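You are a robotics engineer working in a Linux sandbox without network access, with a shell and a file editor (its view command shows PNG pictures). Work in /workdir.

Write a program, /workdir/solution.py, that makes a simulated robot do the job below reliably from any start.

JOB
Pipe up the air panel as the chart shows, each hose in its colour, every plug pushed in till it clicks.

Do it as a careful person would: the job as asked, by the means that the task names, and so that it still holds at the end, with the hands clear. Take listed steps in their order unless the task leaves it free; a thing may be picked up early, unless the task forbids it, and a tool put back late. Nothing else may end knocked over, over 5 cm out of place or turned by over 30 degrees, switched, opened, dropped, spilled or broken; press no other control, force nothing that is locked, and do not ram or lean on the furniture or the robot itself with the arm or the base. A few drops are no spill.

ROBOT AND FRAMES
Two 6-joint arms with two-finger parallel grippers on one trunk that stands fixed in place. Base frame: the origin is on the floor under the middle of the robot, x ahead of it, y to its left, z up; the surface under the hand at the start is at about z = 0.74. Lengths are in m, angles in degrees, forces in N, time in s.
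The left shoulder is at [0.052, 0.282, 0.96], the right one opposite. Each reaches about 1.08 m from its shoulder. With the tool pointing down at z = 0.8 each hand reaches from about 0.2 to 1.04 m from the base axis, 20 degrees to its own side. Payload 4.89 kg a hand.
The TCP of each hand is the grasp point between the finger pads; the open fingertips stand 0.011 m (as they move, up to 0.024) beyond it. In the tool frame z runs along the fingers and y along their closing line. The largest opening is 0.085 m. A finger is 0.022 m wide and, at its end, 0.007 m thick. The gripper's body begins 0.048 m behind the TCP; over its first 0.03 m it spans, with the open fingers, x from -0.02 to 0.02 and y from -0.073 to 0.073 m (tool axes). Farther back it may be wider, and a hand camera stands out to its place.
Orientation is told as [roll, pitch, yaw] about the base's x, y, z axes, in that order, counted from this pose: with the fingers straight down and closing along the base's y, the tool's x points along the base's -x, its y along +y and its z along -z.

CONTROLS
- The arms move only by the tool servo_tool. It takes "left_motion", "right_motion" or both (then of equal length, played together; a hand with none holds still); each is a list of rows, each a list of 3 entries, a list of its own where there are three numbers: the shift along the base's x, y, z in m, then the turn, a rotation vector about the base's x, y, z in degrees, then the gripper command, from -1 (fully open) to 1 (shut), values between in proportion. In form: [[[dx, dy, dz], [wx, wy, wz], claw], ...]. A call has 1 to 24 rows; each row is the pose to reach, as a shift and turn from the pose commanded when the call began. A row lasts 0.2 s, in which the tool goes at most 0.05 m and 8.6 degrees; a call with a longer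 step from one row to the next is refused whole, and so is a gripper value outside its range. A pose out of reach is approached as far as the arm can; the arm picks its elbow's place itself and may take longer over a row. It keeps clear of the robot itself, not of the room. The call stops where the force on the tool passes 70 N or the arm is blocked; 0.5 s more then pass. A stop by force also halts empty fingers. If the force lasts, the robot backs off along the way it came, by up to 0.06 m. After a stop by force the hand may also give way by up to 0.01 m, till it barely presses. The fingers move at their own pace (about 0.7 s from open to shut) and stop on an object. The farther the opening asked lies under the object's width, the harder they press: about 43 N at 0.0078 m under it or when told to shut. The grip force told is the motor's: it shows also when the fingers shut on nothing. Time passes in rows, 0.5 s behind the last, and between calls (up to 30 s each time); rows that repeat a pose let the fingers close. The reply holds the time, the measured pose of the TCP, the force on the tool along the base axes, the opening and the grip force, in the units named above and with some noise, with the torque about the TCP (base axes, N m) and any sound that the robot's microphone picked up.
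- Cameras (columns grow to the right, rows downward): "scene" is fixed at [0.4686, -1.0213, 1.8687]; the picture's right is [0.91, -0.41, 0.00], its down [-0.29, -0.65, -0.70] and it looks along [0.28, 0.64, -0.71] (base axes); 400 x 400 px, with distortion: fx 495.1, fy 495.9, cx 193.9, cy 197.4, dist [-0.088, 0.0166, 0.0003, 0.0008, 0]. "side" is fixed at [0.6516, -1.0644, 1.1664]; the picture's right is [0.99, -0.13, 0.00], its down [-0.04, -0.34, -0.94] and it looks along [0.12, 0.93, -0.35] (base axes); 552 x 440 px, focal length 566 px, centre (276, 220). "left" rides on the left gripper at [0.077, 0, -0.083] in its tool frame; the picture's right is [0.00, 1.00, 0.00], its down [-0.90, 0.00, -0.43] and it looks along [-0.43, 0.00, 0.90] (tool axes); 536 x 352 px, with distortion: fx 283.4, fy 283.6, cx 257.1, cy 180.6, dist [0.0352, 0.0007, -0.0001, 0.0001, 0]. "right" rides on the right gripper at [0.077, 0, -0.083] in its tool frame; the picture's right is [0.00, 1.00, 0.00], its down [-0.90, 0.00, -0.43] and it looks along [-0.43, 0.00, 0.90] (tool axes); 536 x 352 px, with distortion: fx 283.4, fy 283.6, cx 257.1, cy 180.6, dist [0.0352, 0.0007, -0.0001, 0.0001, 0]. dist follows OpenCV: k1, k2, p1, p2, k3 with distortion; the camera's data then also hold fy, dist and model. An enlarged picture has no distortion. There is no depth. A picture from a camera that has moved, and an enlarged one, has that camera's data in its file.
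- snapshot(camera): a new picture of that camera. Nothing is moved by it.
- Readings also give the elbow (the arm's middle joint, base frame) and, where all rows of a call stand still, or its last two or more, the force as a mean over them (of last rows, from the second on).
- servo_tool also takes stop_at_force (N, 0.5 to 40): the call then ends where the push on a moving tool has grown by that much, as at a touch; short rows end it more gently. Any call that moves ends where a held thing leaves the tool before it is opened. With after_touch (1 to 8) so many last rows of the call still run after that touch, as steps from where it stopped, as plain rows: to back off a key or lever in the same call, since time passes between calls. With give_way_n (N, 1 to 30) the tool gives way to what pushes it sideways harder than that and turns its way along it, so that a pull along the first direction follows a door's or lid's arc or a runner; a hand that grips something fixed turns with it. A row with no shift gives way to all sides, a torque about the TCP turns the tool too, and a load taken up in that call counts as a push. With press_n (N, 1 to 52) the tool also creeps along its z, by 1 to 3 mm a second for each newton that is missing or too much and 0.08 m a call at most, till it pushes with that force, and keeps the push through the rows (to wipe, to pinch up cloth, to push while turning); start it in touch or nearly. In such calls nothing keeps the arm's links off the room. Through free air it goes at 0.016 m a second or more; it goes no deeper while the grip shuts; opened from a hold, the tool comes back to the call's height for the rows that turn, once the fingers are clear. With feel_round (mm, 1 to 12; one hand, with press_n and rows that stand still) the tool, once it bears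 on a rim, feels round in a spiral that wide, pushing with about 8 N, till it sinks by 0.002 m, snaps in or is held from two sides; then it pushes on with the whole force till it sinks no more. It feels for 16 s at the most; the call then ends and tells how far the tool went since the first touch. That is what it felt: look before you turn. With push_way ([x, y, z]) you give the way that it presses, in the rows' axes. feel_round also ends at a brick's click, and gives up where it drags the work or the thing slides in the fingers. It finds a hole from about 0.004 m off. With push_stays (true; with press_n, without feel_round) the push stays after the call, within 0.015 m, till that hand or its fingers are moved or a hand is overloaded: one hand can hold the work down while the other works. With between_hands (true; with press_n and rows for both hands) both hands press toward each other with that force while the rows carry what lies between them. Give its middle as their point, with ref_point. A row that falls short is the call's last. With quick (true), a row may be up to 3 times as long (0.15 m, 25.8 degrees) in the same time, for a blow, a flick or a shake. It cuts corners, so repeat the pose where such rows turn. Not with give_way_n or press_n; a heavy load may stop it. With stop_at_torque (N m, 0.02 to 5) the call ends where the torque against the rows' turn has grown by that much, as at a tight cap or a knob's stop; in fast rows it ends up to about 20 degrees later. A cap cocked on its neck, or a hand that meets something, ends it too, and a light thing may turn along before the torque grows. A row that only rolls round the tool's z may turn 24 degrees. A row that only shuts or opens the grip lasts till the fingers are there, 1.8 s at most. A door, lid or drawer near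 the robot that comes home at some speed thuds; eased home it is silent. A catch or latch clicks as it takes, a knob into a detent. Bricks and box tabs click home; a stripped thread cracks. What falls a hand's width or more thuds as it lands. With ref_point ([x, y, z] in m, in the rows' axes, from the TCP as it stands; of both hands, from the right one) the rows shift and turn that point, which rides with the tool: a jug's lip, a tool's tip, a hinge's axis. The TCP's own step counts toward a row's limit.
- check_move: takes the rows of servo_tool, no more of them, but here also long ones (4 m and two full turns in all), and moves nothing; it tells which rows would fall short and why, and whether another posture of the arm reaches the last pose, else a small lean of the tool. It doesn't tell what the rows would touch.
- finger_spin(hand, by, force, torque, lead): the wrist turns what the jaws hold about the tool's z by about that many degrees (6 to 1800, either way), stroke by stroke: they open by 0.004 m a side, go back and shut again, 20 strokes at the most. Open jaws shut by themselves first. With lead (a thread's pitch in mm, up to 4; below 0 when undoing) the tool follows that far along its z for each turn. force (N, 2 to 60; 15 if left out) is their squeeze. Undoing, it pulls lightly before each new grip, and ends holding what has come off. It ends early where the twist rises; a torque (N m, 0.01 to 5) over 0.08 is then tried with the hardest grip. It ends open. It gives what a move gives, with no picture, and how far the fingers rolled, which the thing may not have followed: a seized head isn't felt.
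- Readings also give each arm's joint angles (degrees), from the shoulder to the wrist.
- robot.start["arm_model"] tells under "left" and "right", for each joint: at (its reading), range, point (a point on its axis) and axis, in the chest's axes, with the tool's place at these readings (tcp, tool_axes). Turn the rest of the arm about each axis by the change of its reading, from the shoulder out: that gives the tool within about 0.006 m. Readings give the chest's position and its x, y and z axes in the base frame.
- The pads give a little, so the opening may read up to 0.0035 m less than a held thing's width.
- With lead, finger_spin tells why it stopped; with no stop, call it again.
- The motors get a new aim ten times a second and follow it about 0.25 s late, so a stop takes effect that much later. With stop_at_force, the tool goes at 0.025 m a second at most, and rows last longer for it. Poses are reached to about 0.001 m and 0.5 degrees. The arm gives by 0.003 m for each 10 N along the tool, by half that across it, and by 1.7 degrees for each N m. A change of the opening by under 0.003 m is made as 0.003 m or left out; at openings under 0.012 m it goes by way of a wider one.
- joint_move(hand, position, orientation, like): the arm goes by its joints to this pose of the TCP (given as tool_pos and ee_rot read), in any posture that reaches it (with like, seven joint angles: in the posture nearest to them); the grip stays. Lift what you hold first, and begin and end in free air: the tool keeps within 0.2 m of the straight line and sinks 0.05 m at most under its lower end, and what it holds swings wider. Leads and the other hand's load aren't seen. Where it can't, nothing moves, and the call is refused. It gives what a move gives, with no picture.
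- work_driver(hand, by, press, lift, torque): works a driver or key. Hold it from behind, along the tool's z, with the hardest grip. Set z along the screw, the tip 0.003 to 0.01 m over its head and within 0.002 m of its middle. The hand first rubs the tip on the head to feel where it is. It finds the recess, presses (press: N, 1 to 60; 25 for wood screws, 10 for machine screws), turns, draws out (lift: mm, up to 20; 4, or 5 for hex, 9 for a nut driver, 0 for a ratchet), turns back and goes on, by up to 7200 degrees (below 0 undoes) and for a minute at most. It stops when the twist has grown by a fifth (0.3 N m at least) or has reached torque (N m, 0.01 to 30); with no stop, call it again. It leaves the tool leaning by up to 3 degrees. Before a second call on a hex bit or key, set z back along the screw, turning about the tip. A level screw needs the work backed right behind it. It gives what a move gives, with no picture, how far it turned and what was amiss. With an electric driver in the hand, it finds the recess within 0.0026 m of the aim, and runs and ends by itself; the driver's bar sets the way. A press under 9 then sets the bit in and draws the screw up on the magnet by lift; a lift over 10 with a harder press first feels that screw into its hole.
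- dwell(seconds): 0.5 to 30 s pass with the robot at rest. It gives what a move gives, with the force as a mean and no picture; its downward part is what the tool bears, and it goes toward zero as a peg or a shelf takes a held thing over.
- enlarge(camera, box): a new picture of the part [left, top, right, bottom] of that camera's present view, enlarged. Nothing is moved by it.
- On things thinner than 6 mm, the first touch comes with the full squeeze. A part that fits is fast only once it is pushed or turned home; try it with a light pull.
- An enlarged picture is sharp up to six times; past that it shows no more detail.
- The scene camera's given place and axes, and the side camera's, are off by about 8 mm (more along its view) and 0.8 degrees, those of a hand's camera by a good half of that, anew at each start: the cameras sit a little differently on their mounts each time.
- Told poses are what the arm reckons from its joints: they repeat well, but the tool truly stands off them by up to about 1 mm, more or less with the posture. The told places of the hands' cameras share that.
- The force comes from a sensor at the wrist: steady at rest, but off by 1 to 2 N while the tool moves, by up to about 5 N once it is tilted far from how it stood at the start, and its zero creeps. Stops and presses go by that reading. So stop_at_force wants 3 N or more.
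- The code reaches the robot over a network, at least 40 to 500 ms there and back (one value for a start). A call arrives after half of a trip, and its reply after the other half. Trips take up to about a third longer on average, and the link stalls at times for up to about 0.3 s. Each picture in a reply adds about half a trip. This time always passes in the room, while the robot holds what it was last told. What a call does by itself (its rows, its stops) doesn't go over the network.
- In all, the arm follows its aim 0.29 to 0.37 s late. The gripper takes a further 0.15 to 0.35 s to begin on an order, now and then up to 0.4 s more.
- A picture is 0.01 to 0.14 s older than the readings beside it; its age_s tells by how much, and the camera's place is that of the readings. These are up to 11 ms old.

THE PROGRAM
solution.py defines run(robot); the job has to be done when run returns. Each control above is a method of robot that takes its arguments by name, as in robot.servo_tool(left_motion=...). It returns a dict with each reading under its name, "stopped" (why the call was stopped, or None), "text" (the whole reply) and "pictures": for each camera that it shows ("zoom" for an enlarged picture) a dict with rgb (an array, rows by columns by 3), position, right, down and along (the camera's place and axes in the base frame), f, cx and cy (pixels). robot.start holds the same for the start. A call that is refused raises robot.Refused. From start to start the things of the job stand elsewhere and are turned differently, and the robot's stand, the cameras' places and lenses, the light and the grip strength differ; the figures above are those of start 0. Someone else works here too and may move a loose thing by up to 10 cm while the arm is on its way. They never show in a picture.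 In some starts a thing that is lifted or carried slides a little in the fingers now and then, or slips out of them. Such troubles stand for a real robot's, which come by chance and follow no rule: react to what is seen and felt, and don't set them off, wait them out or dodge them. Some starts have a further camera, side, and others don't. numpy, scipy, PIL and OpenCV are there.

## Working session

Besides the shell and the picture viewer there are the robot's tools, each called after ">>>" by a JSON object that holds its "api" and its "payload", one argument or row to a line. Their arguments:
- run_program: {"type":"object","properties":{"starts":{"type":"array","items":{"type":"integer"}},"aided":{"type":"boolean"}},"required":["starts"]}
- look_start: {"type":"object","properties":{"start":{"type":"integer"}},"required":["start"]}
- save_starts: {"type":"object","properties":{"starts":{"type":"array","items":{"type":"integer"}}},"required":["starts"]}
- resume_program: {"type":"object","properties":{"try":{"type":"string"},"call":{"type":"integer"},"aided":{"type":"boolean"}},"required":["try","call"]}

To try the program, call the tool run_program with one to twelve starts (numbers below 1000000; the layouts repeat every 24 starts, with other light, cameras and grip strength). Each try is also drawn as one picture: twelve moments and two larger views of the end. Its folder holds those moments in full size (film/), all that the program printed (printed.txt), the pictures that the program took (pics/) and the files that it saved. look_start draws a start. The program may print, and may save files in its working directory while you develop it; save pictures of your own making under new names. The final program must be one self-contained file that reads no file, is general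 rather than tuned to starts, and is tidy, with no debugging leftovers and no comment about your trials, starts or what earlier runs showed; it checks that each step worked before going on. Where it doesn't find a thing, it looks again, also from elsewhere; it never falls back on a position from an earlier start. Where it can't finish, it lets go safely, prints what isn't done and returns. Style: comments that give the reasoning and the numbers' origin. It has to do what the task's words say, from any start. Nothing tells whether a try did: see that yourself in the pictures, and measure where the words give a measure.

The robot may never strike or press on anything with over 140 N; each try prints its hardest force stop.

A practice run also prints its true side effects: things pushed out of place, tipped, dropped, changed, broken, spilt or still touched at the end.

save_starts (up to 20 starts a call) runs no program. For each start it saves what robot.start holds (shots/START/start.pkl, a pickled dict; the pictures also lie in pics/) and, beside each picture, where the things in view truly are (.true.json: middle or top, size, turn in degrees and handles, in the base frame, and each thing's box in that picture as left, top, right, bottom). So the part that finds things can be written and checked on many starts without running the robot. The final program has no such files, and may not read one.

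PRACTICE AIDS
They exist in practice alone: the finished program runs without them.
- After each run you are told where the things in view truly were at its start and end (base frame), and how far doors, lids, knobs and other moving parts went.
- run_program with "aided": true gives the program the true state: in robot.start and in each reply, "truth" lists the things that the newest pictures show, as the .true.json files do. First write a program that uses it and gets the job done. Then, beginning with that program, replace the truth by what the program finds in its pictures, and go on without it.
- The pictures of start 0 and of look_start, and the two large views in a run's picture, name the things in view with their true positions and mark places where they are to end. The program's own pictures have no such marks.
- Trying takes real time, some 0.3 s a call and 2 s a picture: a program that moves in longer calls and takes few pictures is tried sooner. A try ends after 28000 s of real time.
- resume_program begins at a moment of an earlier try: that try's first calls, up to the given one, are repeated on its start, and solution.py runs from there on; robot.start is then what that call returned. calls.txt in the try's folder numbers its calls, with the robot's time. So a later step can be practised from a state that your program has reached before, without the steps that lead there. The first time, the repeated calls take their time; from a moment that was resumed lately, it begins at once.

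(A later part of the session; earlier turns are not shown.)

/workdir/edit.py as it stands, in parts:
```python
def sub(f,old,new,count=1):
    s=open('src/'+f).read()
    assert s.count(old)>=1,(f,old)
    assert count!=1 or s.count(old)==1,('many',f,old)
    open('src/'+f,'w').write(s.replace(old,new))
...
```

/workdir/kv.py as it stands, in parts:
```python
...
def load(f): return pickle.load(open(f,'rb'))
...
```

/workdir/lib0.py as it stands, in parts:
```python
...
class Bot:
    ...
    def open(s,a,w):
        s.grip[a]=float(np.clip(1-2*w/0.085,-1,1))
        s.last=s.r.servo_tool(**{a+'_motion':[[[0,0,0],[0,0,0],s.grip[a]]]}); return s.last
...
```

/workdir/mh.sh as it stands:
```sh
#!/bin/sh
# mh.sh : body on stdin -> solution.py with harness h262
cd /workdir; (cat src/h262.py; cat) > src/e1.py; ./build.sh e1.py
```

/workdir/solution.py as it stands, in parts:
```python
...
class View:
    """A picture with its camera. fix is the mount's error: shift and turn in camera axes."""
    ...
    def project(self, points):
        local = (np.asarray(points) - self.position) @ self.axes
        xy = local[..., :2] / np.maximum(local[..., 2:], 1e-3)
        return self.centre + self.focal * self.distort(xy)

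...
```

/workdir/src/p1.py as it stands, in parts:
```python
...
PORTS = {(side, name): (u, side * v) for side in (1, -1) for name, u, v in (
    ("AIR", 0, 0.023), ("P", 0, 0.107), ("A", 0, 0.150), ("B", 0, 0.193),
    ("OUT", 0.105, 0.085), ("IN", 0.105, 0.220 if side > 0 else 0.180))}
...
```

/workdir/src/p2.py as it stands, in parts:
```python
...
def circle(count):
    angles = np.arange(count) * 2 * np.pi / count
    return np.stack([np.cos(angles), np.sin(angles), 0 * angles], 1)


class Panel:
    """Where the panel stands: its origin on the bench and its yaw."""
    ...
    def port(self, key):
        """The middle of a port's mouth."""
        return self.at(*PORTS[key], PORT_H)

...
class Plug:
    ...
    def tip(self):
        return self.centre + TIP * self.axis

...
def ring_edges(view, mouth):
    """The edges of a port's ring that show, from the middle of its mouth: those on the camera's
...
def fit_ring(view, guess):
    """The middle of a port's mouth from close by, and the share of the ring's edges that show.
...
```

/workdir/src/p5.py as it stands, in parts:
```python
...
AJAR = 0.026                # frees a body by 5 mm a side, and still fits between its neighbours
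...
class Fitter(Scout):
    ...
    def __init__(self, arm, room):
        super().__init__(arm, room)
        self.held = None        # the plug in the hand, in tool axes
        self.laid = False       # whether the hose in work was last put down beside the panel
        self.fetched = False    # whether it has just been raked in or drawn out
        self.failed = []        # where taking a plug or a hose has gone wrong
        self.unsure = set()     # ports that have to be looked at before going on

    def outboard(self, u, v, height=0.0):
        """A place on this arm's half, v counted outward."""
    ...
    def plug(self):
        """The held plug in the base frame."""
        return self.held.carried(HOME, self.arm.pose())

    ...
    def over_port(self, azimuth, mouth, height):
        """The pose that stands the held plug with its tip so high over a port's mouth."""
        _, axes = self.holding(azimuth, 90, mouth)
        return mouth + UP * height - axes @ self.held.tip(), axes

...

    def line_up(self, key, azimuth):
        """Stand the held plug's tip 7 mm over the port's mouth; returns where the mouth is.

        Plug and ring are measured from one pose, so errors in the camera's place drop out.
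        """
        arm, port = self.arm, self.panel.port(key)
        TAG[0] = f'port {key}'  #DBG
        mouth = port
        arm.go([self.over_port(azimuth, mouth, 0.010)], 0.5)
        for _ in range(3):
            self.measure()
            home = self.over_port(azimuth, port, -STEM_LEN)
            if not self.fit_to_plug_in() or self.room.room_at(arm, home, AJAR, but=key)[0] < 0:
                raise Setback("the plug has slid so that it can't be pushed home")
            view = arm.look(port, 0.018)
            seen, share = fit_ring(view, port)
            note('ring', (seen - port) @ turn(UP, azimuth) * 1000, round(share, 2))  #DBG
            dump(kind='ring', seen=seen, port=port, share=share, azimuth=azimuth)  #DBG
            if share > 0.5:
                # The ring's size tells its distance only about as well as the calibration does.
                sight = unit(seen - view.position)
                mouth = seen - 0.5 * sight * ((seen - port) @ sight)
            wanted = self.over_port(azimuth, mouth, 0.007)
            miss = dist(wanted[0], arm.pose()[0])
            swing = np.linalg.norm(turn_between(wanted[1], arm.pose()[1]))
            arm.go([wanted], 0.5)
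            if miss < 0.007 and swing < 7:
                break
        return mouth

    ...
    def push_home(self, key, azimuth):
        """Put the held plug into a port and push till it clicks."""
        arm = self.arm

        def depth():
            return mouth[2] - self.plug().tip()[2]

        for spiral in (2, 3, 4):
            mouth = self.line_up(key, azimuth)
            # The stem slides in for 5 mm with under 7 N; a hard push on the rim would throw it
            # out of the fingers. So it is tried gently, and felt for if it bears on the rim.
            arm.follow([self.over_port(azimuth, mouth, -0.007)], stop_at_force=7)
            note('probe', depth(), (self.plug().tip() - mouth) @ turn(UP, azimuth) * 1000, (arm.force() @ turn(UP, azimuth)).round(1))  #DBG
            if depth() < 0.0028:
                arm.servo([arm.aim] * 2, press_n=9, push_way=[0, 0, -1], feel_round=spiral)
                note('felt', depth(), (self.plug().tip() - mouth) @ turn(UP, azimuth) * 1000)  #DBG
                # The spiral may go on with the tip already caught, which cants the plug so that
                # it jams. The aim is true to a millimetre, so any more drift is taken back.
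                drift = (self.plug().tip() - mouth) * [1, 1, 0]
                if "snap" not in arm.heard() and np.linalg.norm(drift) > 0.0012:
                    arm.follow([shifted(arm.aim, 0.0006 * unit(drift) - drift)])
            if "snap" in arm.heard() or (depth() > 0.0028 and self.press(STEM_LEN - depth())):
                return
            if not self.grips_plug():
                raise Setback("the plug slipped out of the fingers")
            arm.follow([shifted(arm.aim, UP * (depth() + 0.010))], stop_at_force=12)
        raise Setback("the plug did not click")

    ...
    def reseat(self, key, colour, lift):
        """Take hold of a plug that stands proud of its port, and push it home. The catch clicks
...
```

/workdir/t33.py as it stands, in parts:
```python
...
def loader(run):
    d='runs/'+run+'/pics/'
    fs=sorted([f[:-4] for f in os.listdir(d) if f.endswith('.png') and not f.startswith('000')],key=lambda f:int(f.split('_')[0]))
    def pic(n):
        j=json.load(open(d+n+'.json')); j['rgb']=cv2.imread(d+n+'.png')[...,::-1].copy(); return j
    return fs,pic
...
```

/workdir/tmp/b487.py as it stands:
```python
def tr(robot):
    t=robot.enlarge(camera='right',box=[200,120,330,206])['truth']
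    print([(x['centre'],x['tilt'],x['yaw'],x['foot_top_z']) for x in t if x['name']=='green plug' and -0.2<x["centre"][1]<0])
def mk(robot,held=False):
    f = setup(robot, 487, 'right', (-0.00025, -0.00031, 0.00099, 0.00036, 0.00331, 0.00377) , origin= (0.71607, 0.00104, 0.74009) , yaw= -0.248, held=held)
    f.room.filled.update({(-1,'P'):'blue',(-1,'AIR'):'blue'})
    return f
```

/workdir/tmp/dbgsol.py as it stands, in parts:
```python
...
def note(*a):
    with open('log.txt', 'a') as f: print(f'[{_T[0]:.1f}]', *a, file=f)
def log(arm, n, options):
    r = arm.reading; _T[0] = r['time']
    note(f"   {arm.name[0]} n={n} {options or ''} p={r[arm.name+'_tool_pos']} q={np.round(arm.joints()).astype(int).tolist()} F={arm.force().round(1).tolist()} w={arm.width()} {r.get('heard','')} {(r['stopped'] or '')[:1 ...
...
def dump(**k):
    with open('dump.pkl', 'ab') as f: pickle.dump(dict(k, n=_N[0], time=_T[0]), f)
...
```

```bash
cd /workdir; grep -n "ring\|pic k" runs/052_start487/log.txt | sed -n 9,22p; sed -n '/^def fit_ring/,/^def [a-z_]*(/p' src/p2.py; sed -n '/^def snap_to_edges/,/^def [a-z_]*(/p' src/p2.py; grep -n "^def \|^class " src/p2.py; cat t33.py | head -30
```

```text
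38:[710.5]    pic k009 port (-1, 'A')
41:[710.5]    pic k010 port (-1, 'A')
42:[710.5] ring [ 2.8228 -0.776  -1.6707] 0.65
55:[730.4]    pic k011 port (-1, 'A')
58:[730.4]    pic k012 port (-1, 'A')
59:[730.4] ring [ 2.8138 -0.7518 -2.0579] 0.58
72:[750.4]    pic k013 port (-1, 'A')
75:[750.4]    pic k014 port (-1, 'A')
76:[750.4] ring [ 2.7689 -0.7541 -1.7153] 0.65
89:[768.7]    pic k015 seat (-1, 'A')
92:[775.0]    pic k016 seat (-1, 'A')
95:[780.7]    pic k017 seat (-1, 'A')
98:[787.2]    pic k018 seat (-1, 'A')
105:[800.0]    pic k019 port (-1, 'A')
def fit_ring(view, guess):
    """The middle of a port's mouth from close by, and the share of the ring's edges that show.

    The ring's size in the picture gives its distance, as the plug's gives the plug's, so what
    error is left in the camera's place is the same for both and drops out.
    """
    shift, share, _ = match_edges(view, np.concatenate(ring_edges(view, guess)),
                                  lambda points, tries: guess + points + tries[:, None],
                                  np.zeros(3), np.eye(3) * 0.0012**2, np.full(3, 0.0012))
    return guess + shift, share


def fit_seated(view, mouth, colour):
7:def sample(image, pixels):
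15:def circle(count):
20:class Panel:
45:def find_panel(view):
74:def find_mouth(view, guess, within):
106:def calibrate(sightings, panel):
130:class Chart:
151:def coloured_lines(view):
166:def read_chart(view, bench):
206:class Plug:
275:def covered(view, points, border=0.0):
287:def silhouette(view, plug, within):
305:def fit_outline(views, plug, spread, within):
329:def hose_behind(view, plug):
340:def bulk(views, colour, points):
349:def pinpoint(views, guess, sight):
374:def match_edges(view, pieces, placed, mean, cover, spread):
408:def fit_edges(view, plug, prior, spread, held, slack=0.0005):
423:def fit_held(view, prior):
446:def ring_edges(view, mouth):
458:def fit_ring(view, guess):
470:def fit_seated(view, mouth, colour):
498:def find_lying(view, panel):
542:def joined(view, colour, start, end):
552:def hose_points(views, colour, bench):
559:def trace_hose(views, colour, starts, way):
591:def hide_fixed(view, panel, chart, filled):
# collect trace sets of final-build runs
import json,pickle,os,itertools,numpy as np,cv2,importlib.util
sp=importlib.util.spec_from_file_location('S','final_026.py'); S=importlib.util.module_from_spec(sp); sp.loader.exec_module(S)
def loader(run):
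    d='runs/'+run+'/pics/'
    fs=sorted([f[:-4] for f in os.listdir(d) if f.endswith('.png') and not f.startswith('000')],key=lambda f:int(f.split('_')[0]))
    def pic(n):
        j=json.load(open(d+n+'.json')); j['rgb']=cv2.imread(d+n+'.png')[...,::-1].copy(); return j
    return fs,pic
def cal(run,name):
    fs,pic=loader(run)
    i=[k for k,f in enumerate(fs) if f.endswith(name)][0]
    views=[S.View(pic(n)) for n in fs[i:i+5]]
    panel=S.find_panel(views[0]); fix=np.zeros(6)
    for within in (0.012,0.003):
        s=[]
        for v,key in itertools.product([S.View(v.picture,fix) for v in views],S.PORTS):
            m=None if (name=='left' and key[0]<0) else S.find_mouth(v,panel.port(key),within)
            if m is not None: s.append((v.picture,key,v.project(m)))
        fix,panel,miss=S.calibrate(s,panel)
    return fix,panel
if __name__=='__main__':
    out=[]
    for run,name,port,colour,ns in (('025_start242','left','A','green',[299]),('025_start250','left','P','blue',[269]),('025_start256','left','P','blue',[271]),('025_start257','left','A','green',[322]),('025_start263','left','B','orange',[372]),('026_start245','left','A','green',[310]),('026_start246','left','A','green',[306]),('026_start247','right','A','green',[177]),('026_start262','left','P','blue',[290,467,719,1530])):
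        fix,panel=cal(run,name); fs,pic=loader(run)
        for n in ns:
            i=fs.index(f'{n}_zoom')
            out.append(dict(name=f'{run[-3:]} {n}',pics=[pic(f) for f in fs[i:i+3]],fix=fix,origin=panel.origin,yaw=panel.yaw,key=(1 if name=='left' else -1,port),colour=colour))
    pickle.dump(out,open('tmp/traces.pkl','wb'))
```

```bash
cd /workdir; sed -n 374,497p src/p2.py; cat > t46.py <<'E'
import pickle,sys,numpy as np,cv2,importlib.util
sp=importlib.util.spec_from_file_location('S','solution.py'); S=importlib.util.module_from_spec(sp); sp.loader.exec_module(S)
k=pickle.load(open('runs/052_start487/k010.pkl','rb'))
v=S.View(k['picture'],k['fix']); panel=S.Panel((0.71607, 0.00104, 0.74009),-0.248); port=panel.port((-1,'A'))
seen,share=S.fit_ring(v,port); print(seen-port,share)
im=k['picture']['rgb'].copy(); raw=im.copy()
im=cv2.resize(im,None,fx=2,fy=2); raw=cv2.resize(raw,None,fx=2,fy=2)
for m,c in ((port,(0,255,0)),(seen,(255,0,0))):
    for e in S.ring_edges(v,m):
        for p in v.project((m+e).reshape(-1,3)): cv2.circle(im,tuple((p*2).round().astype(int)),1,c,-1)
cv2.imwrite('tmp/m.png',np.vstack([raw,im])[...,::-1]); print(im.shape)
E
python3 t46.py
```

```text
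def match_edges(view, pieces, placed, mean, cover, spread):
    """The numbers that lay a model's edges on the picture's, the share of the edges that then
    show, and a score to compare searches by.

    pieces are straight edges; placed(points, tries) puts the model's points into the room, once
    for each row of numbers. The search starts from a normal cloud (mean, cover) and holds the
    numbers to about spread from 0. Neighbouring edges are only a millimetre apart, so the cloud
    is drawn together round its best rows, rather than one guess pulled to the nearest edges.
    """
    # The square root lifts edges in the shade to the strength of those in the sun.
    image = np.sqrt(view.rgb.astype(np.float32) + 10)
    spots = (pieces[:, :1] + np.linspace(0, 1, 7)[:, None] * (pieces[:, 1:] - pieces[:, :1])).reshape(-1, 3)
    first = placed(spots, mean[None])[0]
    scale = np.mean(view.scale(first))
    drawn = view.project(first).reshape(len(pieces), 7, 2)
    across = unit(drawn[:, -1] - drawn[:, 0]) @ [[0, 1], [-1, 0]]

    def strength(slopes, tries, aside=0.0):
        pixels = view.project(placed(spots, tries)).reshape(-1, *drawn.shape) + aside * across[:, None]
        rise = sum(sample(slope, pixels).mean(2) * across[:, [k]] for k, slope in enumerate(slopes))
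        return np.linalg.norm(rise, axis=2) * max(1, 0.00013 * scale)

    dice = np.random.default_rng(0)
    for blur in np.geomspace(0.00025, 0.00009, 20):
        slopes = np.gradient(cv2.GaussianBlur(image, (0, 0), max(0.7, blur * scale)), axis=(1, 0))
        tries = dice.multivariate_normal(mean, cover, 700, method="eigh")
        score = 4 * np.log1p(strength(slopes, tries) / 0.06).sum(1) - 0.5 * ((tries / spread) ** 2).sum(1)
        steps = tries[np.argsort(-score)[:40]] - mean
        mean, cover = mean + steps.mean(0), 0.15 * cover + 0.85 * steps.T @ steps / len(steps)
    beside = max(2.5, 0.0004 * scale)
    before, on, after = (strength(slopes, mean[None], d)[0] for d in (-beside, 0, beside))
    return mean, np.mean(on > 0.02 + 1.1 * np.maximum(before, after)), score.max()


def fit_edges(view, plug, prior, spread, held, slack=0.0005):
    """Refine a plug that is right to about slack across the line of sight; returns it with
    match_edges' share and score."""
    def placed(points, tries):
        spin = Rotation.from_rotvec(tries[:, 3:], degrees=True).as_matrix()
        return prior.at(points @ spin.transpose(0, 2, 1) + tries[:, None, :3])

    mean = np.array([plug.centre - prior.centre, turn_between(prior.axes, plug.axes)]) @ prior.axes
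    # An outline leaves the distance, the roll and the pitch open, and fixes the rest well.
    sight = np.concatenate([unit(plug.centre - view.position) @ prior.axes, np.zeros(3)])
    cover = np.diag([slack, slack, slack, 5, 5, 1.5]) ** 2 + np.outer(sight, sight) * 0.002**2
    change, *quality = match_edges(view, plug.edges(view.position, held), placed, mean.ravel(), cover, spread)
    return prior.nudged(change), *quality


def fit_held(view, prior):
    """The plug between the pads, near prior, and the share of its edges that show.

    It may have slid or swung in the pads' plane, so the search starts from its outline at
    several pitches. In deep shade the outline may be lost, so it starts from prior as well.
    """
    spread = np.array([0.005, 0.002, 0.003, 8, 10, 1.5])
    closing = unit(view.axes[:, 0])
    fits = [fit_edges(view, prior, prior, spread, True, 0.001)]
    for swings in ((0, 11, -11), (24, -24, 38, -38)):
        for swing in swings:
            first = Plug(prior.colour, prior.centre, turn(closing, swing) @ prior.axes)
            outline, miss = fit_outline([view], first, spread * [1, 1, 1, 0.1, 0.1, 0.5], 0.010)
            if miss < np.inf:
                fits.append(fit_edges(view, outline, prior, spread, True))
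        plug, share, _ = max(fits, key=lambda fit: fit[2])
        if share > 0.65 and angle_between(plug.axis, prior.axis) < 14:
            break
    # Shut fingers with nothing between them have enough straight edges to pass for half a plug.
    coloured = np.sum(view.tint(plug.colour) * covered(view, plug.at(plug.CORNERS)))
    return plug, share * (coloured > 0.12 * np.sum(covered(view, plug.at(plug.CORNERS))))


def ring_edges(view, mouth):
    """The edges of a port's ring that show, from the middle of its mouth: those on the camera's
    side, and those that a plug in it would hide."""
    toward = unit((view.position - mouth) * [1, 1, 0])
    rim = circle(16) @ np.stack([toward, np.cross(UP, toward), UP]) * RING_R / np.cos(np.pi / 16) ** 0.67
    top = np.stack([rim, np.roll(rim, -1, 0)], 1)
    near = top.mean(1) @ toward > 0.3 * RING_R
    flanks = [sign * RING_R * np.cross(UP, toward) - np.outer(span, UP)
              for sign in (1, -1) for span in ((0.0003, RING_H / 2), (RING_H / 2, RING_H - 0.0003))]
    return np.concatenate([top[near], top[near] - UP * RING_H, flanks]), top[~near]


def fit_ring(view, guess):
    """The middle of a port's mouth from close by, and the share of the ring's edges that show.

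    The ring's size in the picture gives its distance, as the plug's gives the plug's, so what
    error is left in the camera's place is the same for both and drops out.
    """
    shift, share, _ = match_edges(view, np.concatenate(ring_edges(view, guess)),
                                  lambda points, tries: guess + points + tries[:, None],
                                  np.zeros(3), np.eye(3) * 0.0012**2, np.full(3, 0.0012))
    return guess + shift, share


def fit_seated(view, mouth, colour):
    """How far the body of the plug in a port stands off the ring, to about 0.4 mm in a flat
    view; infinite if no plug of this colour shows there. Ring and plug are fitted as one, so the
    camera's error drops out."""
    def placed(points, tries):
        # The numbers are the shift of both, then the plug's lift and its roll.
        spin = Rotation.from_rotvec(np.radians(tries[:, [4]]) * UP).as_matrix()
        moved = points @ spin.transpose(0, 2, 1) + tries[:, None, [3]] * UP
        return mouth + tries[:, None, :3] + np.where(points[:, [2]] > 1e-6, moved, points)

    # A hose behind the port fills a third of the body's width at the most.
    aside = unit(np.cross(view.position - mouth, UP))
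    body = [mouth + z * UP + y * aside for z in np.linspace(0.011, 0.022, 6)
            for y in (-0.005, -0.002, 0.002, 0.005)]
    if np.mean(sample(view.tint(colour), view.project(body)) > 0.25) < 0.6:
        return np.inf
    fits = []
    for roll, lift in [(roll, lift) for roll in (0, 20, 40) for lift in (0, 0.003)] + [(15, 0.007)]:
        plug = Plug(colour, (BODY_HALF + 1e-5) * UP, frame(level(roll), -UP))
        pieces = plug.at(plug.edges(view.position - mouth, held=False))
        pieces = np.concatenate([pieces[pieces[:, :, 2].min(1) > 0], ring_edges(view, mouth)[0]])
        numbers, _, score = match_edges(view, pieces, placed, np.array([0, 0, 0, lift, 0]),
                                        np.diag([0.0008, 0.0008, 0.0008, 0.001, 7]) ** 2,
                                        np.array([0.001, 0.001, 0.001, 0.005, 15]))
        fits.append((score / len(pieces), numbers[3]))
    return max(fits)[1]


[ 0.0028 -0.0008 -0.0017] 0.6538461538461539
(702, 1072, 3)
```

View /workdir/tmp/m.png

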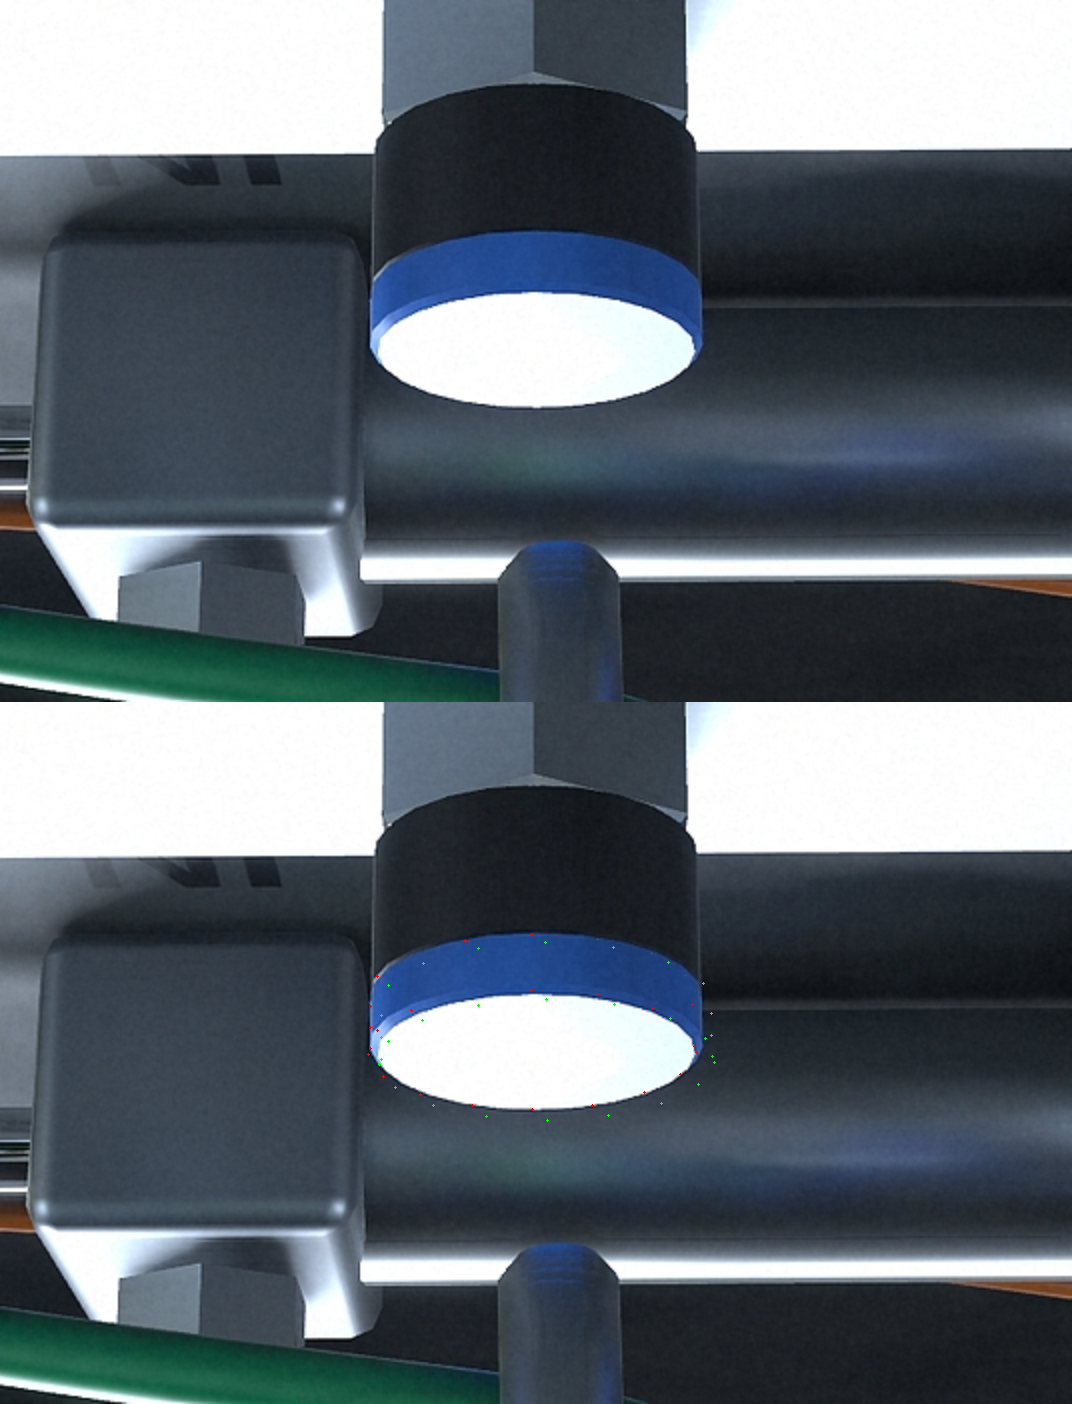

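```bash
cd /workdir; cat > t47.py <<'E'
import glob,re,numpy as np
def F(l): return np.array(eval(re.search(r'F=(\[.*?\])',l).group(1)))
for f in sorted(glob.glob('runs/*/log.txt')):
    L=[l for l in open(f) if 'pic k' not in l]
    for i,l in enumerate(L):
        if '] felt ' in l:
            try:
                v=[float(x) for x in re.findall(r'-?\d+\.\d*(?:e-?\d+)?',l.split('felt')[1])]
                j=[k for k in range(i) if "'stop_at_force': 7" in L[k] or "'stop_at_force': 6" in L[k]][-1]
                k=[k for k in range(j) if ' F=' in L[k]][-1]
                rest=F(L[k]); felt=F(L[i-1])-rest
                tb = (F(L[i+1])-rest).round(1) if ' F=' in L[i+1] and 'stop_at' not in L[i+1] and 'snap' not in L[i-1] else None
                pushes=[x.split('push')[1].split()[:3] for x in L[i:i+7] if '] push' in x]
                lift=next((x.split()[-1] for x in L[i:i+16] if '] lift' in x),None)
                if np.hypot(v[1],v[2])>1.0: print(f[5:17],np.round([v[0]*1000,v[1],v[2]],1),felt.round(1),tb,[(p[0],'snap' in p) for p in pushes],lift)
            except Exception as e: pass
E
python3 t47.py | tail -70; grep -h "] felt" runs/*/log.txt | wc -l;  grep -h "] probe" runs/*/log.txt | wc -l
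```

```text
012_start2/l [ 9.3 -0.8  0.7] [0.  1.1 7.1] None [('22', True)] None
012_start3/l [ 5.7 -3.5  0.2] [-0.2 -0.9  6.8] None [('22', False), ('34', True)] None
012_start3/l [ 8.1 -1.1  1.6] [-0.9 -0.1  7. ] None [('22', True)] None
012_start3/l [ 6.  -3.4  0.3] [-0.1  0.4  6.8] None [('22', False), ('34', True)] None
012_start3/l [ 9.   1.2 -1.9] [-1.3 -0.6  7.4] None [('22', True)] None
012_start4/l [ 8.6 -1.4 -0.6] [ 0.  -0.3  7.6] None [('22', True)] None
012_start4/l [ 8.   2.  -2.1] [-0.9 -0.8  7. ] None [('22', False), ('34', True)] None
012_start4/l [ 6.9 -1.8  0.5] [-1.2  0.3  7. ] None [('22', False), ('34', True)] None
012_start5/l [ 8.   1.  -0.1] [-0.3 -1.1  7.4] None [('22', False), ('34', True)] None
012_start5/l [7.5 1.  0.6] [-1.   0.7  7.5] None [('22', True)] None
013_start1/l [ 6.7 -2.6  0.4] [ 0.2 -0.1  7.4] None [('22', False), ('34', True)] 0.1
013_start1/l [ 7.  -1.1  0.5] [-0.1  0.4  6.3] None [('22', True)] -0.2
013_start1/l [ 5.3 -3.   0.5] [0.3 0.6 7.1] None [('22', False), ('34', True)] -0.3
013_start10/ [ 9.8  1.1 -1.5] [-0.6  1.2  7.5] None [('22', True)] 0.4
013_start11/ [ 6.  -2.5  0.2] [-1.  -0.6  7.3] None [('22', False), ('34', False)] None
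013_start11/ [9.  1.1 1.1] [0.2 0.7 7.6] None [('22', True)] 0.3
013_start12/ [ 7.5 -1.  -0.5] [-0.3  0.1  6.9] None [('22', True)] 0.2
013_start12/ [6.4 1.2 2. ] [-1.2  1.4  6.6] None [('22', False), ('34', False)] None
013_start13/ [ 8.5 -2.   0.6] [ 0.  -0.3  7. ] None [('22', False), ('34', True)] -0.2
013_start13/ [ 6.4 -2.5 -0.4] [0.1 0.1 7.3] None [('22', True)] -0.8
013_start13/ [ 8.3 -4.1 -2. ] [ 0.2 -0.4  7.4] None [('22', False), ('34', True)] -0.5
013_start14/ [ 7.4 -1.  -0.9] [-0.2  0.3  6.9] None [('22', True)] 0.5
013_start4/l [ 7.8  2.6 -0.3] [ 0.2 -0.9  7.1] None [('22', False), ('34', False)] None
013_start4/l [ 7.6  3.1 -2. ] [-0.9 -1.3  7.9] None [('22', False), ('34', False)] None
013_start4/l [7.  2.1 0.2] [-0.9  0.2  7.4] None [('22', True)] 0.6
013_start4/l [ 6.9 -1.9 -0.8] [-0.9 -2.   7.1] None [('22', False), ('34', True)] -0.3
013_start6/l [ 6.7 -2.5  0.3] [-0.9  0.4  7.2] None [('22', False), ('34', False)] None
013_start7/l [ 8.7 -1.4 -1.6] [-0.9 -0.2  7.6] None [('22', True)] -0.8
013_start7/l [ 6.1 -2.6  0.5] [-0.1 -0.2  7.1] None [('22', True)] -0.3
013_start7/l [ 6.9 -2.7  0.6] [-0.8  0.2  7.3] None [('22', False), ('34', True)] -0.3
013_start8/l [ 7.7 -2.1 -0. ] [-0.1 -0.9  7.6] None [('22', False), ('34', True)] -0.2
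013_start8/l [ 6.1 -1.5  0.1] [-0.9  0.1  6.3] None [('22', True)] 0.2
013_start8/l [ 8.6 -3.6 -1.4] [-0.2  0.1  7.6] None [('22', False), ('34', False)] None
013_start8/l [ 7.6 -2.2  0.3] [-0.3  0.7  8. ] None [('22', False), ('34', True)] -0.2
013_start8/l [8.9 1.  0.4] [-1.3 -1.1  7.6] None [('22', False), ('34', True)] 0.4
013_start9/l [ 6.8 -0.5  1.1] [ 0.2 -0.1  7.2] None [('22', True)] 0.5
017_start1/l [ 7.  -1.5  1. ] [-1.  -0.4  6.8] None [('22', True)] 0.2
019_start18/ [ 7.7 -1.  -0.5] [-0.5 -0.7  8.1] None [('22', True)] -0.1
019_start18/ [ 6.5 -1.3  0.3] [-0.6 -0.9  6.9] [-2.5 -0.7  1. ] [('22', True)] -0.3
019_start18/ [ 7.1 -0.4  2.2] [-0.3  1.2  7.6] [0.  2.8 0.1] [('22', True)] 0.5
019_start19/ [9.7 1.2 0.5] [0.7 0.8 8.1] [ 7.1 -0.6  8.1] [('22', True)] 0.3
019_start22/ [ 7.2 -0.8  0.7] [ 0.  -0.5  7.5] None [('22', True)] 0.2
019_start24/ [ 6.6 -1.  -0. ] [-0.8 -0.3  7. ] None [('22', True)] -0.1
019_start27/ [ 7.9  1.1 -0.1] [-1.9 -0.6  7.6] None [('22', True)] 0.6
019_start27/ [ 8.5 -1.3  0.4] [-0.4  0.8  7.8] [-1.8  0.3  2. ] [('22', False), ('34', True)] -0.2
021_start21/ [7.  1.6 1. ] [0.2 1.  7.1] [ 3.  -2.2 -0.7] [('22', False), ('34', True)] 0.6
024_start25/ [ 7.7 -0.2  1. ] [-1.9  0.6  7.6] None [('22', True)] 0.4
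024_start25/ [ 7.1 -1.8 -0. ] [ 1.2 -1.   7.4] [ 2.3 -4.2  9.5] [('22', True)] -0.1
024_start25/ [ 5.9 -1.5  0.6] [-0.8  0.7  6.9] [-3.3  0.3  0.9] [('22', True)] -0.2
024_start28/ [ 7.5 -0.1  1.4] [-1.1 -0.7  7. ] [-3.   0.8 -0.2] [('22', True)] 0.3
024_start30/ [ 7.8  1.4 -0.4] [-1.7 -0.4  7.9] [ 4.7 -1.4  8.1] [('22', True)] 0.2
024_start30/ [ 5.7  1.8 -1.2] [-0.1 -0.5  7.3] [2.  3.  0.5] [('22', False), ('34', False)] None
024_start31/ [ 7.2 -2.2 -0.4] [-1.   0.   6.6] [-4.8 -0.7  0.1] [('22', True)] -0.1
024_start31/ [ 5.8 -2.1  1.9] [-0.1  0.1  6.9] [-2.6  3.6  1.5] [('22', True)] -0.1
024_start33/ [7.7 1.8 0.8] [-1.8  1.   7.5] [3.8 1.2 0.4] [('22', True)] -0.1
024_start33/ [7.6 1.2 0.3] [ 0.7 -0.4  7.3] [-1.7  0.9  0.9] [('22', True)] -0.1
024_start38/ [ 7.8 -1.1 -0.3] [-1.2  1.1  6.8] None [('22', True)] -0.6
024_start38/ [ 5.9 -1.6  0.4] [ 0.1 -1.4  7.1] [-0.9 -1.   0.1] [('22', True)] 0.3
024_start42/ [ 6.6 -2.3  0.2] [ 0.3 -0.4  7.1] [-2.5  0.8  0.5] [('22', True)] -0.1
024_start42/ [ 8.1  1.2 -0.1] [ 0.7 -3.   6.8] [-0.3 -5.   6.8] [('22', True)] 0.0
024_start44/ [ 8.   1.1 -0.3] [-1.  -0.1  7.6] None [('22', True)] 0.2
024_start45/ [ 6.7 -2.   0. ] [-0.5 -0.6  7.2] [-2.1  1.6  0.5] [('22', True)] 0.4
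024_start45/ [ 7.  -1.5  0.3] [-0.5  0.3  7. ] [-2.3  1.5  0.1] [('22', True)] -0.1
024_start46/ [ 7.2 -3.7  3.7] [-0.6 -0.1  7.2] [-3.8  4.4  1. ] [('22', True)] 0.3
047_start487 [ 6.9 -1.6  0.4] [-2.3  0.   5.6] [-3.1  0.5  0.1] [('22', False), ('34', True)] 1.8
052_start487 [ 6.4 -2.7 -0.5] [ 0.  -0.6  7.2] [-5.4 -0.7  1.2] [('22', False), ('34', False)] None
052_start487 [ 6.1 -2.7 -0.1] [ 0.1 -0.9  7.2] [-5.4 -0.5  1.7] [('22', False), ('34', False)] None
052_start487 [ 5.6 -2.1  0.4] [-3.2 -0.8  6.6] [-3.9  0.3  0.4] [('22', False), ('34', True)] 1.4
052_start487 [ 5.6 -2.1 -0.4] [ 0.  -0.3  7.2] [-2.3 -1.2  0.3] [('22', False), ('34', False)] None
052_start487 [ 5.8 -1.4  0.3] [-1.9 -0.4  5.9] [-3.8  0.8  1. ] [('22', True)] -0.2
208
542
```

```bash
cd /workdir; cat > e.py <<'E'
from edit import *
sub('p5.py','''    def line_up(self, key, azimuth):
        """Stand the held plug's tip 7 mm over the port's mouth; returns where the mouth is.

        Plug and ring are measured from one pose, so errors in the camera's place drop out.
        """''','''    def line_up(self, key, azimuth):
        """Stand the held plug's tip 7 mm over the port's mouth; returns where the mouth is.

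        Plug and ring are measured from one pose, so errors in the camera's place drop out.
        What glare does to them stays, and is made up for by what has been felt at this port.
        """''')
sub('p5.py','''            wanted = self.over_port(azimuth, mouth, 0.007)''','''            wanted = self.over_port(azimuth, mouth + self.felt[key], 0.007)''')
sub('p5.py','''                break
        return mouth
''','''                break
        return mouth + self.felt[key]
''')
sub('p5.py','''                # it jams. The aim is true to a millimetre, so any more drift is taken back.
                drift = (self.plug().tip() - mouth) * [1, 1, 0]
''','''                # it jams. The aim is mostly true to a millimetre, so any more drift is taken
                # back. Should this try fail, the next one aims halfway between the two.
                drift = (self.plug().tip() - mouth) * [1, 1, 0]
                self.felt[key] += drift / 2 * (depth() > 0.0028)
''')
sub('p5.py','''        self.unsure = set()     # ports that have to be looked at before going on
''','''        self.unsure = set()     # ports that have to be looked at before going on
        self.felt = {key: np.zeros(3) for key in PORTS}     # from a mouth as seen to it as felt
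''')
E
python3 e.py; (cat tmp/b487.py; cat <<'E'
def run(robot):
    f=mk(robot); key=(-1,'A'); f.room.filled[key]='green'; f.arm.opening=AJAR
    for dx in (-1.4,-2.2,-0.7,-1.4,0):
        f.failed=[f.panel.port(key)]; f.felt[key]=np.array([dx/1000,0,0])
        note('=== dx',dx)
        f.reseat(key,'green',0.001); print(dx,f.felt[key],end=' '); tr(robot)
E
) | ./mh.sh
```

```text
(no output)
```

>>> {"api": "resume_program", "payload": {
  "try": "047_start487",
  "call": 279,
  "aided": true
}}

```text
start 487: the program crashed; ended at 696 s after 29 calls; force stops 0; side effects: tube green gate b is still touched; picture: runs/053_start487/film.png
truly, at the start (base frame, m): blue air hose middle [0.975, 0.181, 0.743]; blue plug middle [0.952, 0.018, 0.746], turned -168.0 degrees; blue plug middle [1.042, 0.334, 0.746], turned 156.0 degrees; green air hose middle [0.969, 0.264, 0.744]; green plug middle [1.007, 0.101, 0.746], turned -150.0 degrees; green plug middle [0.933, 0.427, 0.746], turned -167.0 degrees; orange air hose middle [1.048, 0.197, 0.743]; orange plug middle [1.013, 0.033, 0.746], turned 165.0 degrees; orange plug middle [1.083, 0.361, 0.746], turned 165.0 degrees; blue air hose middle [0.92, -0.302, 0.743]; blue plug middle [0.927, -0.134, 0.746], turned -174.0 degrees; blue plug middle [0.912, -0.47, 0.746], turned -174.0 degrees; green air hose middle [1.033, -0.187, 0.743]; green plug middle [1.002, -0.022, 0.746], turned -157.0 degrees; green plug middle [1.064, -0.352, 0.746], turned -159.0 degrees; orange air hose middle [0.906, -0.218, 0.743]
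truly, at the end (base frame, m): blue air hose middle [0.975, 0.181, 0.743]; blue plug middle [0.952, 0.018, 0.746], turned -168.0 degrees; blue plug middle [1.042, 0.334, 0.746], turned 156.0 degrees; green air hose middle [0.969, 0.264, 0.744]; green plug middle [1.007, 0.101, 0.746], turned -150.0 degrees; green plug middle [0.933, 0.427, 0.746], turned -167.0 degrees; orange air hose middle [1.048, 0.197, 0.743]; orange plug middle [1.013, 0.033, 0.746], turned 165.0 degrees; orange plug middle [1.083, 0.361, 0.746], turned 165.0 degrees; blue air hose middle [0.732, -0.1, 0.844]; blue plug middle [0.715, -0.023, 0.8], turned 32.0 degrees; blue plug middle [0.715, -0.107, 0.8], turned -179.0 degrees; green air hose middle [0.719, -0.206, 0.795]; green plug middle [0.739, -0.343, 0.748], turned 36.0 degrees; green plug middle [0.715, -0.15, 0.81], turned -91.0 degrees; orange air hose middle [0.904, -0.217, 0.743]
Traceback (most recent call last):
  File "solution.py", line 2214, in run
    f.reseat(key,'green',0.001); print(dx,f.felt[key],end=' '); tr(robot)
    ~~~~~~~~^^^^^^^^^^^^^^^^^^^
  File "solution.py", line 2011, in reseat
    return self.plug_in(key, azimuth)
           ~~~~~~~~~~~~^^^^^^^^^^^^^^
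  File "solution.py", line 1957, in plug_in
    self.push_home(key, azimuth)
    ~~~~~~~~~~~~~~^^^^^^^^^^^^^^
  File "solution.py", line 1947, in push_home
    raise Setback("the plug did not click")
<run_path>.Setback: the plug did not click
```

```bash
cd /workdir; grep "===\|probe\|felt \|push \|ring \|measure" runs/053_start487/log.txt | cut -c1-150
```

```text
[0.0] === dx -1.4
[649.3] measure 0.78 [-1.4846 -0.8185 -2.8937] [ 1.8696 -3.7531  1.2105] w 0.0133 behind 0.18
[649.3] ring [ 2.8859 -0.5663 -1.7552] 0.65
[655.5] probe -0.00013393582355369915 [-0.8109  0.3769  0.1339] [-0.2 -2.   0.1]
[661.1]    r n=2 {'press_n': 9, 'push_way': [0, 0, -1], 'feel_round': 2} p=[0.6994, -0.1496, 0.8239] q=[16, 40, 112, 194, 101, 12] F=[-0.6, -1.4, 6.7]
[661.1] felt 0.0053887674373499506 [-0.0183  0.1971 -5.3888]
[663.1] push 22 -0.008770077507115955  0.0129 25.1
[664.3] push 34 -0.008585684823702096  0.0129 24.3
[667.3] measure 0.83 [ 0.1087  0.3854 -0.2569] [ 2.0486  2.277  -1.3772] w 0.0129 behind 0.27
[667.3] ring [ 2.4941 -0.5829 -2.0625] 0.62
[673.4] probe -0.00032616038703425776 [-0.2994  0.0316  0.3262] [ 1.6 -0.1 -0.2]
[679.3]    r n=2 {'press_n': 9, 'push_way': [0, 0, -1], 'feel_round': 3} p=[0.6995, -0.1496, 0.8233] q=[16, 41, 112, 195, 101, 11] F=[-0.2, -1.0, 6.9]
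[679.3] felt 0.005642345664180093 [-0.2818 -0.0073 -5.6423]
[680.9] push 22 -0.009545991841774244  0.0129 24.9
[682.1] push 34 -0.010705047198170177  0.0129 24.7
[685.1] measure 0.87 [-0.0878  0.3499  0.1095] [ 1.0276  1.6937 -0.9241] w 0.0129 behind 0.26
[685.1] ring [ 2.7286 -0.7301 -1.9067] 0.62
[691.3] probe 0.0053102960974119595 [-0.4782 -0.1552 -5.3103] [ 3.   0.2 -2.6]
[692.8] push 22 -0.008845872354989522  0.0129 24.8
[694.1] push 34 -0.010870392900320498  0.0129 24.9
```

```bash
cd /workdir; cat > t48.py <<'E'
import pickle,sys,numpy as np
for run in sys.argv[1:]:
    f=open(f'runs/{run}/dump.pkl','rb')
    while True:
        try: d=pickle.load(f)
        except EOFError: break
        if d['kind']=='measure':
            k=pickle.load(open(f'runs/{run}/k{d["n"]:03d}.pkl','rb'))
            col,c,ax=d['plug']
            if not k['truth'] or 'port' not in k['tag']: continue
            T=[x for x in k['truth'] if x['name']==col+' plug']
            if not T: continue
            t=min(T,key=lambda x:np.linalg.norm(np.array(x['centre'])-c))
            a=ax[:,0]
            print(run,d['n'],k['tag'],'est lean(top) x,y',np.degrees(np.arcsin(-a[:2])).round(1),'true tilt',t['tilt'],'c err',((c+a*0.006-t['centre'])*1000).round(1),round(d['share'],2))
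E
python3 t48.py 047_start487 052_start487 053_start487; cut -c1-190 runs/053_start487/log.txt | tail -16
```

```text
052_start487 9 port (-1, 'A') est lean(top) x,y [-3.7  0.9] true tilt 3 c err [-1.2  0.8 -0.3] 0.83
052_start487 11 port (-1, 'A') est lean(top) x,y [ 5.9 -0.3] true tilt 6 c err [-0.8  0.8 -0.6] 0.91
052_start487 13 port (-1, 'A') est lean(top) x,y [ 2.4 -0.2] true tilt 2 c err [-1.  -0.  -0.4] 0.91
052_start487 19 port (-1, 'A') est lean(top) x,y [-3.1  0.1] true tilt 2 c err [-0.9  0.6 -0.5] 0.87
052_start487 21 port (-1, 'A') est lean(top) x,y [ 3.7 -0.6] true tilt 4 c err [-0.1  0.4 -0.3] 0.83
052_start487 28 port (-1, 'OUT') est lean(top) x,y [-1.1  0.2] true tilt 1 c err [ 0.6 -0.9 -0.4] 0.79
053_start487 1 port (-1, 'A') est lean(top) x,y [-4.   0.6] true tilt 3 c err [-1.3  0.8 -0.6] 0.78
053_start487 3 port (-1, 'A') est lean(top) x,y [3.2 0.2] true tilt 4 c err [-1.   0.5 -0.8] 0.83
053_start487 5 port (-1, 'A') est lean(top) x,y [2.  0.1] true tilt 3 c err [-0.3  0.5 -0.7] 0.87
[682.1] push 34 -0.010705047198170177  0.0129 24.7
[683.9]    r n=1 {'stop_at_force': 12} p=[0.7, -0.1496, 0.821] q=[16, 41, 112, 195, 101, 11] F=[2.0, 0.3, -7.5] w=0.0129  
[685.1]    r n=1  p=[0.7001, -0.1497, 0.8404] q=[16, 39, 112, 194, 101, 11] F=[1.6, 0.0, -0.6] w=0.0129  
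[685.1]    pic k005 port (-1, 'A')
[685.1] measure 0.87 [-0.0878  0.3499  0.1095] [ 1.0276  1.6937 -0.9241] w 0.0129 behind 0.26
[685.1] hold slant 46 covered 17 past 1.1
[685.1]    pic k006 port (-1, 'A')
[685.1] ring [ 2.7286 -0.7301 -1.9067] 0.62
[689.5]    r n=1  p=[0.6989, -0.1504, 0.8353] q=[16, 40, 113, 198, 101, 11] F=[2.2, 0.1, -0.6] w=0.0129  
[691.3]    r n=1 {'stop_at_force': 7} p=[0.6986, -0.15, 0.8231] q=[16, 42, 113, 199, 101, 11] F=[3.0, 0.2, -2.6] w=0.0129  stopped in row 1 (right hand): the force on the tool changed by as 
[691.3] probe 0.0053102960974119595 [-0.4782 -0.1552 -5.3103] [ 3.   0.2 -2.6]
[692.8]    r n=1 {'stop_at_force': 22} p=[0.6982, -0.1496, 0.8206] q=[16, 42, 113, 201, 102, 11] F=[-3.5, -2.6, 15.2] w=0.0129  
[692.8] push 22 -0.008845872354989522  0.0129 24.8
[694.1]    r n=1 {'stop_at_force': 34} p=[0.6979, -0.1499, 0.8184] q=[16, 43, 113, 202, 102, 11] F=[-3.4, -3.6, 22.7] w=0.0129  
[694.1] push 34 -0.010870392900320498  0.0129 24.9
[695.9]    r n=1 {'stop_at_force': 12} p=[0.6989, -0.1499, 0.8265] q=[16, 41, 113, 199, 101, 11] F=[1.1, -0.6, 0.3] w=0.0129  
```

```bash
cd /workdir; cat > t49.py <<'E'
import glob,re,numpy as np
def F(l): return np.array(eval(re.search(r'F=(\[.*?\])',l).group(1)))
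R=[]
for f in sorted(glob.glob('runs/0[125]*/log.txt')+glob.glob('runs/047*/log.txt')):
    if f[5:8]<'019': continue
    L=[l for l in open(f) if 'pic k' not in l]
    for i,l in enumerate(L):
        if '] push 22' in l:
            js=[k for k in range(max(0,i-8),i) if "'stop_at_force': 7" in L[k]]
            if not js: continue
            k=[k for k in range(js[-1]) if ' F=' in L[k]][-1]
            rest=F(L[k]); f1=F(L[i-1])-rest
            tag=[x for x in L[:i] if '] approach' in x][-1].split('approach')[1][:12]
            res=0 if 'snap' in l else (1 if 'snap' in L[i+2] else 2)
            f2=F(L[i+1])-rest if res else np.zeros(3)
            R.append((tag.split(')')[0].strip(),res,f1,f2,float(l.split()[-1]),f[5:17],float(l.split()[3])))
import collections
G=collections.defaultdict(list)
for r in R: G[r[0],r[1]].append(r)
for k in sorted(G):
    a=np.array([r[2] for r in G[k]]); print(k,len(a),a.mean(0).round(1),a.std(0).round(1),np.mean([r[3] for r in G[k]],0).round(1),'grip',np.mean([r[4] for r in G[k]]).round(0),'depth',np.mean([r[6] for r in G[k]]).round(4))
for r in R:
    if r[1]==2: print(r)
E
python3 t49.py
```

```text
("(-1, 'A'", 0) 25 [-1.3 -0.3 16. ] [1.6 1.1 2.6] [0. 0. 0.] grip 34.0 depth -0.0126
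("(-1, 'A'", 1) 2 [-6.  -0.5 17.5] [0.  0.3 0.5] [-7.6 -1.6 24.9] grip 25.0 depth -0.0101
("(-1, 'A'", 2) 7 [-4.3 -1.6 16.1] [1.7 1.1 5.3] [-5.9 -2.8 24. ] grip 25.0 depth -0.0098
("(-1, 'AIR'", 0) 24 [-2.  -0.7 15.2] [1.6 1.1 3.2] [0. 0. 0.] grip 34.0 depth -0.0127
("(-1, 'B'", 0) 23 [-1.2 -0.6 16.6] [1.6 1.7 3. ] [0. 0. 0.] grip 34.0 depth -0.0126
("(-1, 'B'", 1) 1 [-1.3  0.  19.4] [0. 0. 0.] [-2.7  2.  15.7] grip 30.0 depth -0.01
("(-1, 'B'", 2) 1 [0.7 0.9 1.7] [0. 0. 0.] [ 0.9  2.2 15.3] grip 33.0 depth -0.0077
("(-1, 'IN'", 0) 24 [-3.9  0.7 16.1] [2.1 1.3 4.4] [0. 0. 0.] grip 34.0 depth -0.0128
("(-1, 'IN'", 2) 1 [0.  0.3 1.6] [0. 0. 0.] [-0.6  2.2 13.8] grip 45.0 depth -0.0091
("(-1, 'OUT'", 0) 25 [-3.4 -0.4 16. ] [1.7 1.4 3.2] [0. 0. 0.] grip 34.0 depth -0.0126
("(-1, 'OUT'", 1) 1 [-4.7 -1.  15. ] [0. 0. 0.] [-5.   0.5 18.4] grip 33.0 depth -0.0085
("(-1, 'P'", 0) 23 [-1.2 -0.3 16.5] [1.  1.9 2.7] [0. 0. 0.] grip 34.0 depth -0.0128
("(-1, 'P'", 1) 2 [-2.8 -1.2 15. ] [0.  0.1 0.2] [-3.  -1.4 20. ] grip 41.0 depth -0.0085
("(-1, 'P'", 2) 1 [-3.2  3.2 20.9] [0. 0. 0.] [-5.8  1.5 26.7] grip 45.0 depth -0.0081
("(1, 'A'", 0) 20 [-1.   1.1 16.9] [1.5 1.7 2.4] [0. 0. 0.] grip 35.0 depth -0.0126
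("(1, 'A'", 1) 4 [-2.8  1.9 16.3] [1.8 1.4 2.3] [-1.7  1.6 20. ] grip 33.0 depth -0.0085
("(1, 'AIR'", 0) 21 [-1.4  2.3 15.3] [1.3 1.8 2. ] [0. 0. 0.] grip 35.0 depth -0.0126
("(1, 'AIR'", 1) 2 [-2.9  1.6 16.3] [1.6 0.4 0.1] [-1.6  2.3 18.8] grip 37.0 depth -0.0091
("(1, 'B'", 0) 23 [-1.3  0.6 15.4] [1.2 1.9 3.1] [0. 0. 0.] grip 34.0 depth -0.0126
("(1, 'B'", 1) 1 [-3.   1.6 14.7] [0. 0. 0.] [-2.7  1.4 17.3] grip 32.0 depth -0.0087
("(1, 'IN'", 0) 22 [-3.1 -0.2 15.9] [2.1 1.2 4.6] [0. 0. 0.] grip 34.0 depth -0.0126
("(1, 'IN'", 1) 2 [-2.2  0.4 16.1] [2.6 0.8 0.8] [-2.9  0.  19. ] grip 38.0 depth -0.0092
("(1, 'OUT'", 0) 21 [-2.3  0.  15.8] [2.4 0.9 1.8] [0. 0. 0.] grip 34.0 depth -0.0129
("(1, 'OUT'", 1) 3 [-4.2  0.8 15.9] [0.3 1.  2.4] [-4.7  0.9 18.7] grip 39.0 depth -0.0083
("(1, 'P'", 0) 22 [-1.4  1.5 15.2] [1.1 2.2 3.9] [0. 0. 0.] grip 35.0 depth -0.0129
("(1, 'P'", 1) 1 [-3.6  2.3 14.5] [0. 0. 0.] [-3.1  2.9 17.4] grip 41.0 depth -0.008
("(-1, 'IN'", 2, array([0. , 0.3, 1.6]), array([-0.6,  2.2, 13.8]), 45.1, '024_start30/', -0.009140530738372461)
("(-1, 'P'", 2, array([-3.2,  3.2, 20.9]), array([-5.8,  1.5, 26.7]), 45.3, '024_start33/', -0.008139744319583704)
("(-1, 'B'", 2, array([0.7, 0.9, 1.7]), array([ 0.9,  2.2, 15.3]), 32.6, '024_start46/', -0.007742268241911994)
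("(-1, 'A'", 2, array([-2.8,  0.6, 19.1]), array([-4.6, -0.3, 20.4]), 24.2, '047_start487', -0.00980253118448144)
("(-1, 'A'", 2, array([-4.3, -2.9, 18.8]), array([-7.9, -5.5, 27.8]), 24.9, '052_start487', -0.010118771174061854)
("(-1, 'A'", 2, array([-7.2, -1.7, 17.5]), array([-6.8, -2.2, 26.6]), 24.7, '052_start487', -0.010902081241317259)
("(-1, 'A'", 2, array([-5. , -1.1, 18.5]), array([-6.3, -2.8, 27.5]), 24.8, '052_start487', -0.010400071947078433)
("(-1, 'A'", 2, array([-1.9, -2. ,  3.3]), array([-4.4, -2.1, 14.5]), 25.1, '053_start487', -0.008770077507115955)
("(-1, 'A'", 2, array([-3. , -1.1, 19.6]), array([-5.7, -3.2, 28.2]), 24.9, '053_start487', -0.009545991841774244)
("(-1, 'A'", 2, array([-5.7, -2.7, 15.8]), array([-5.6, -3.7, 23.3]), 24.8, '053_start487', -0.008845872354989522)
```

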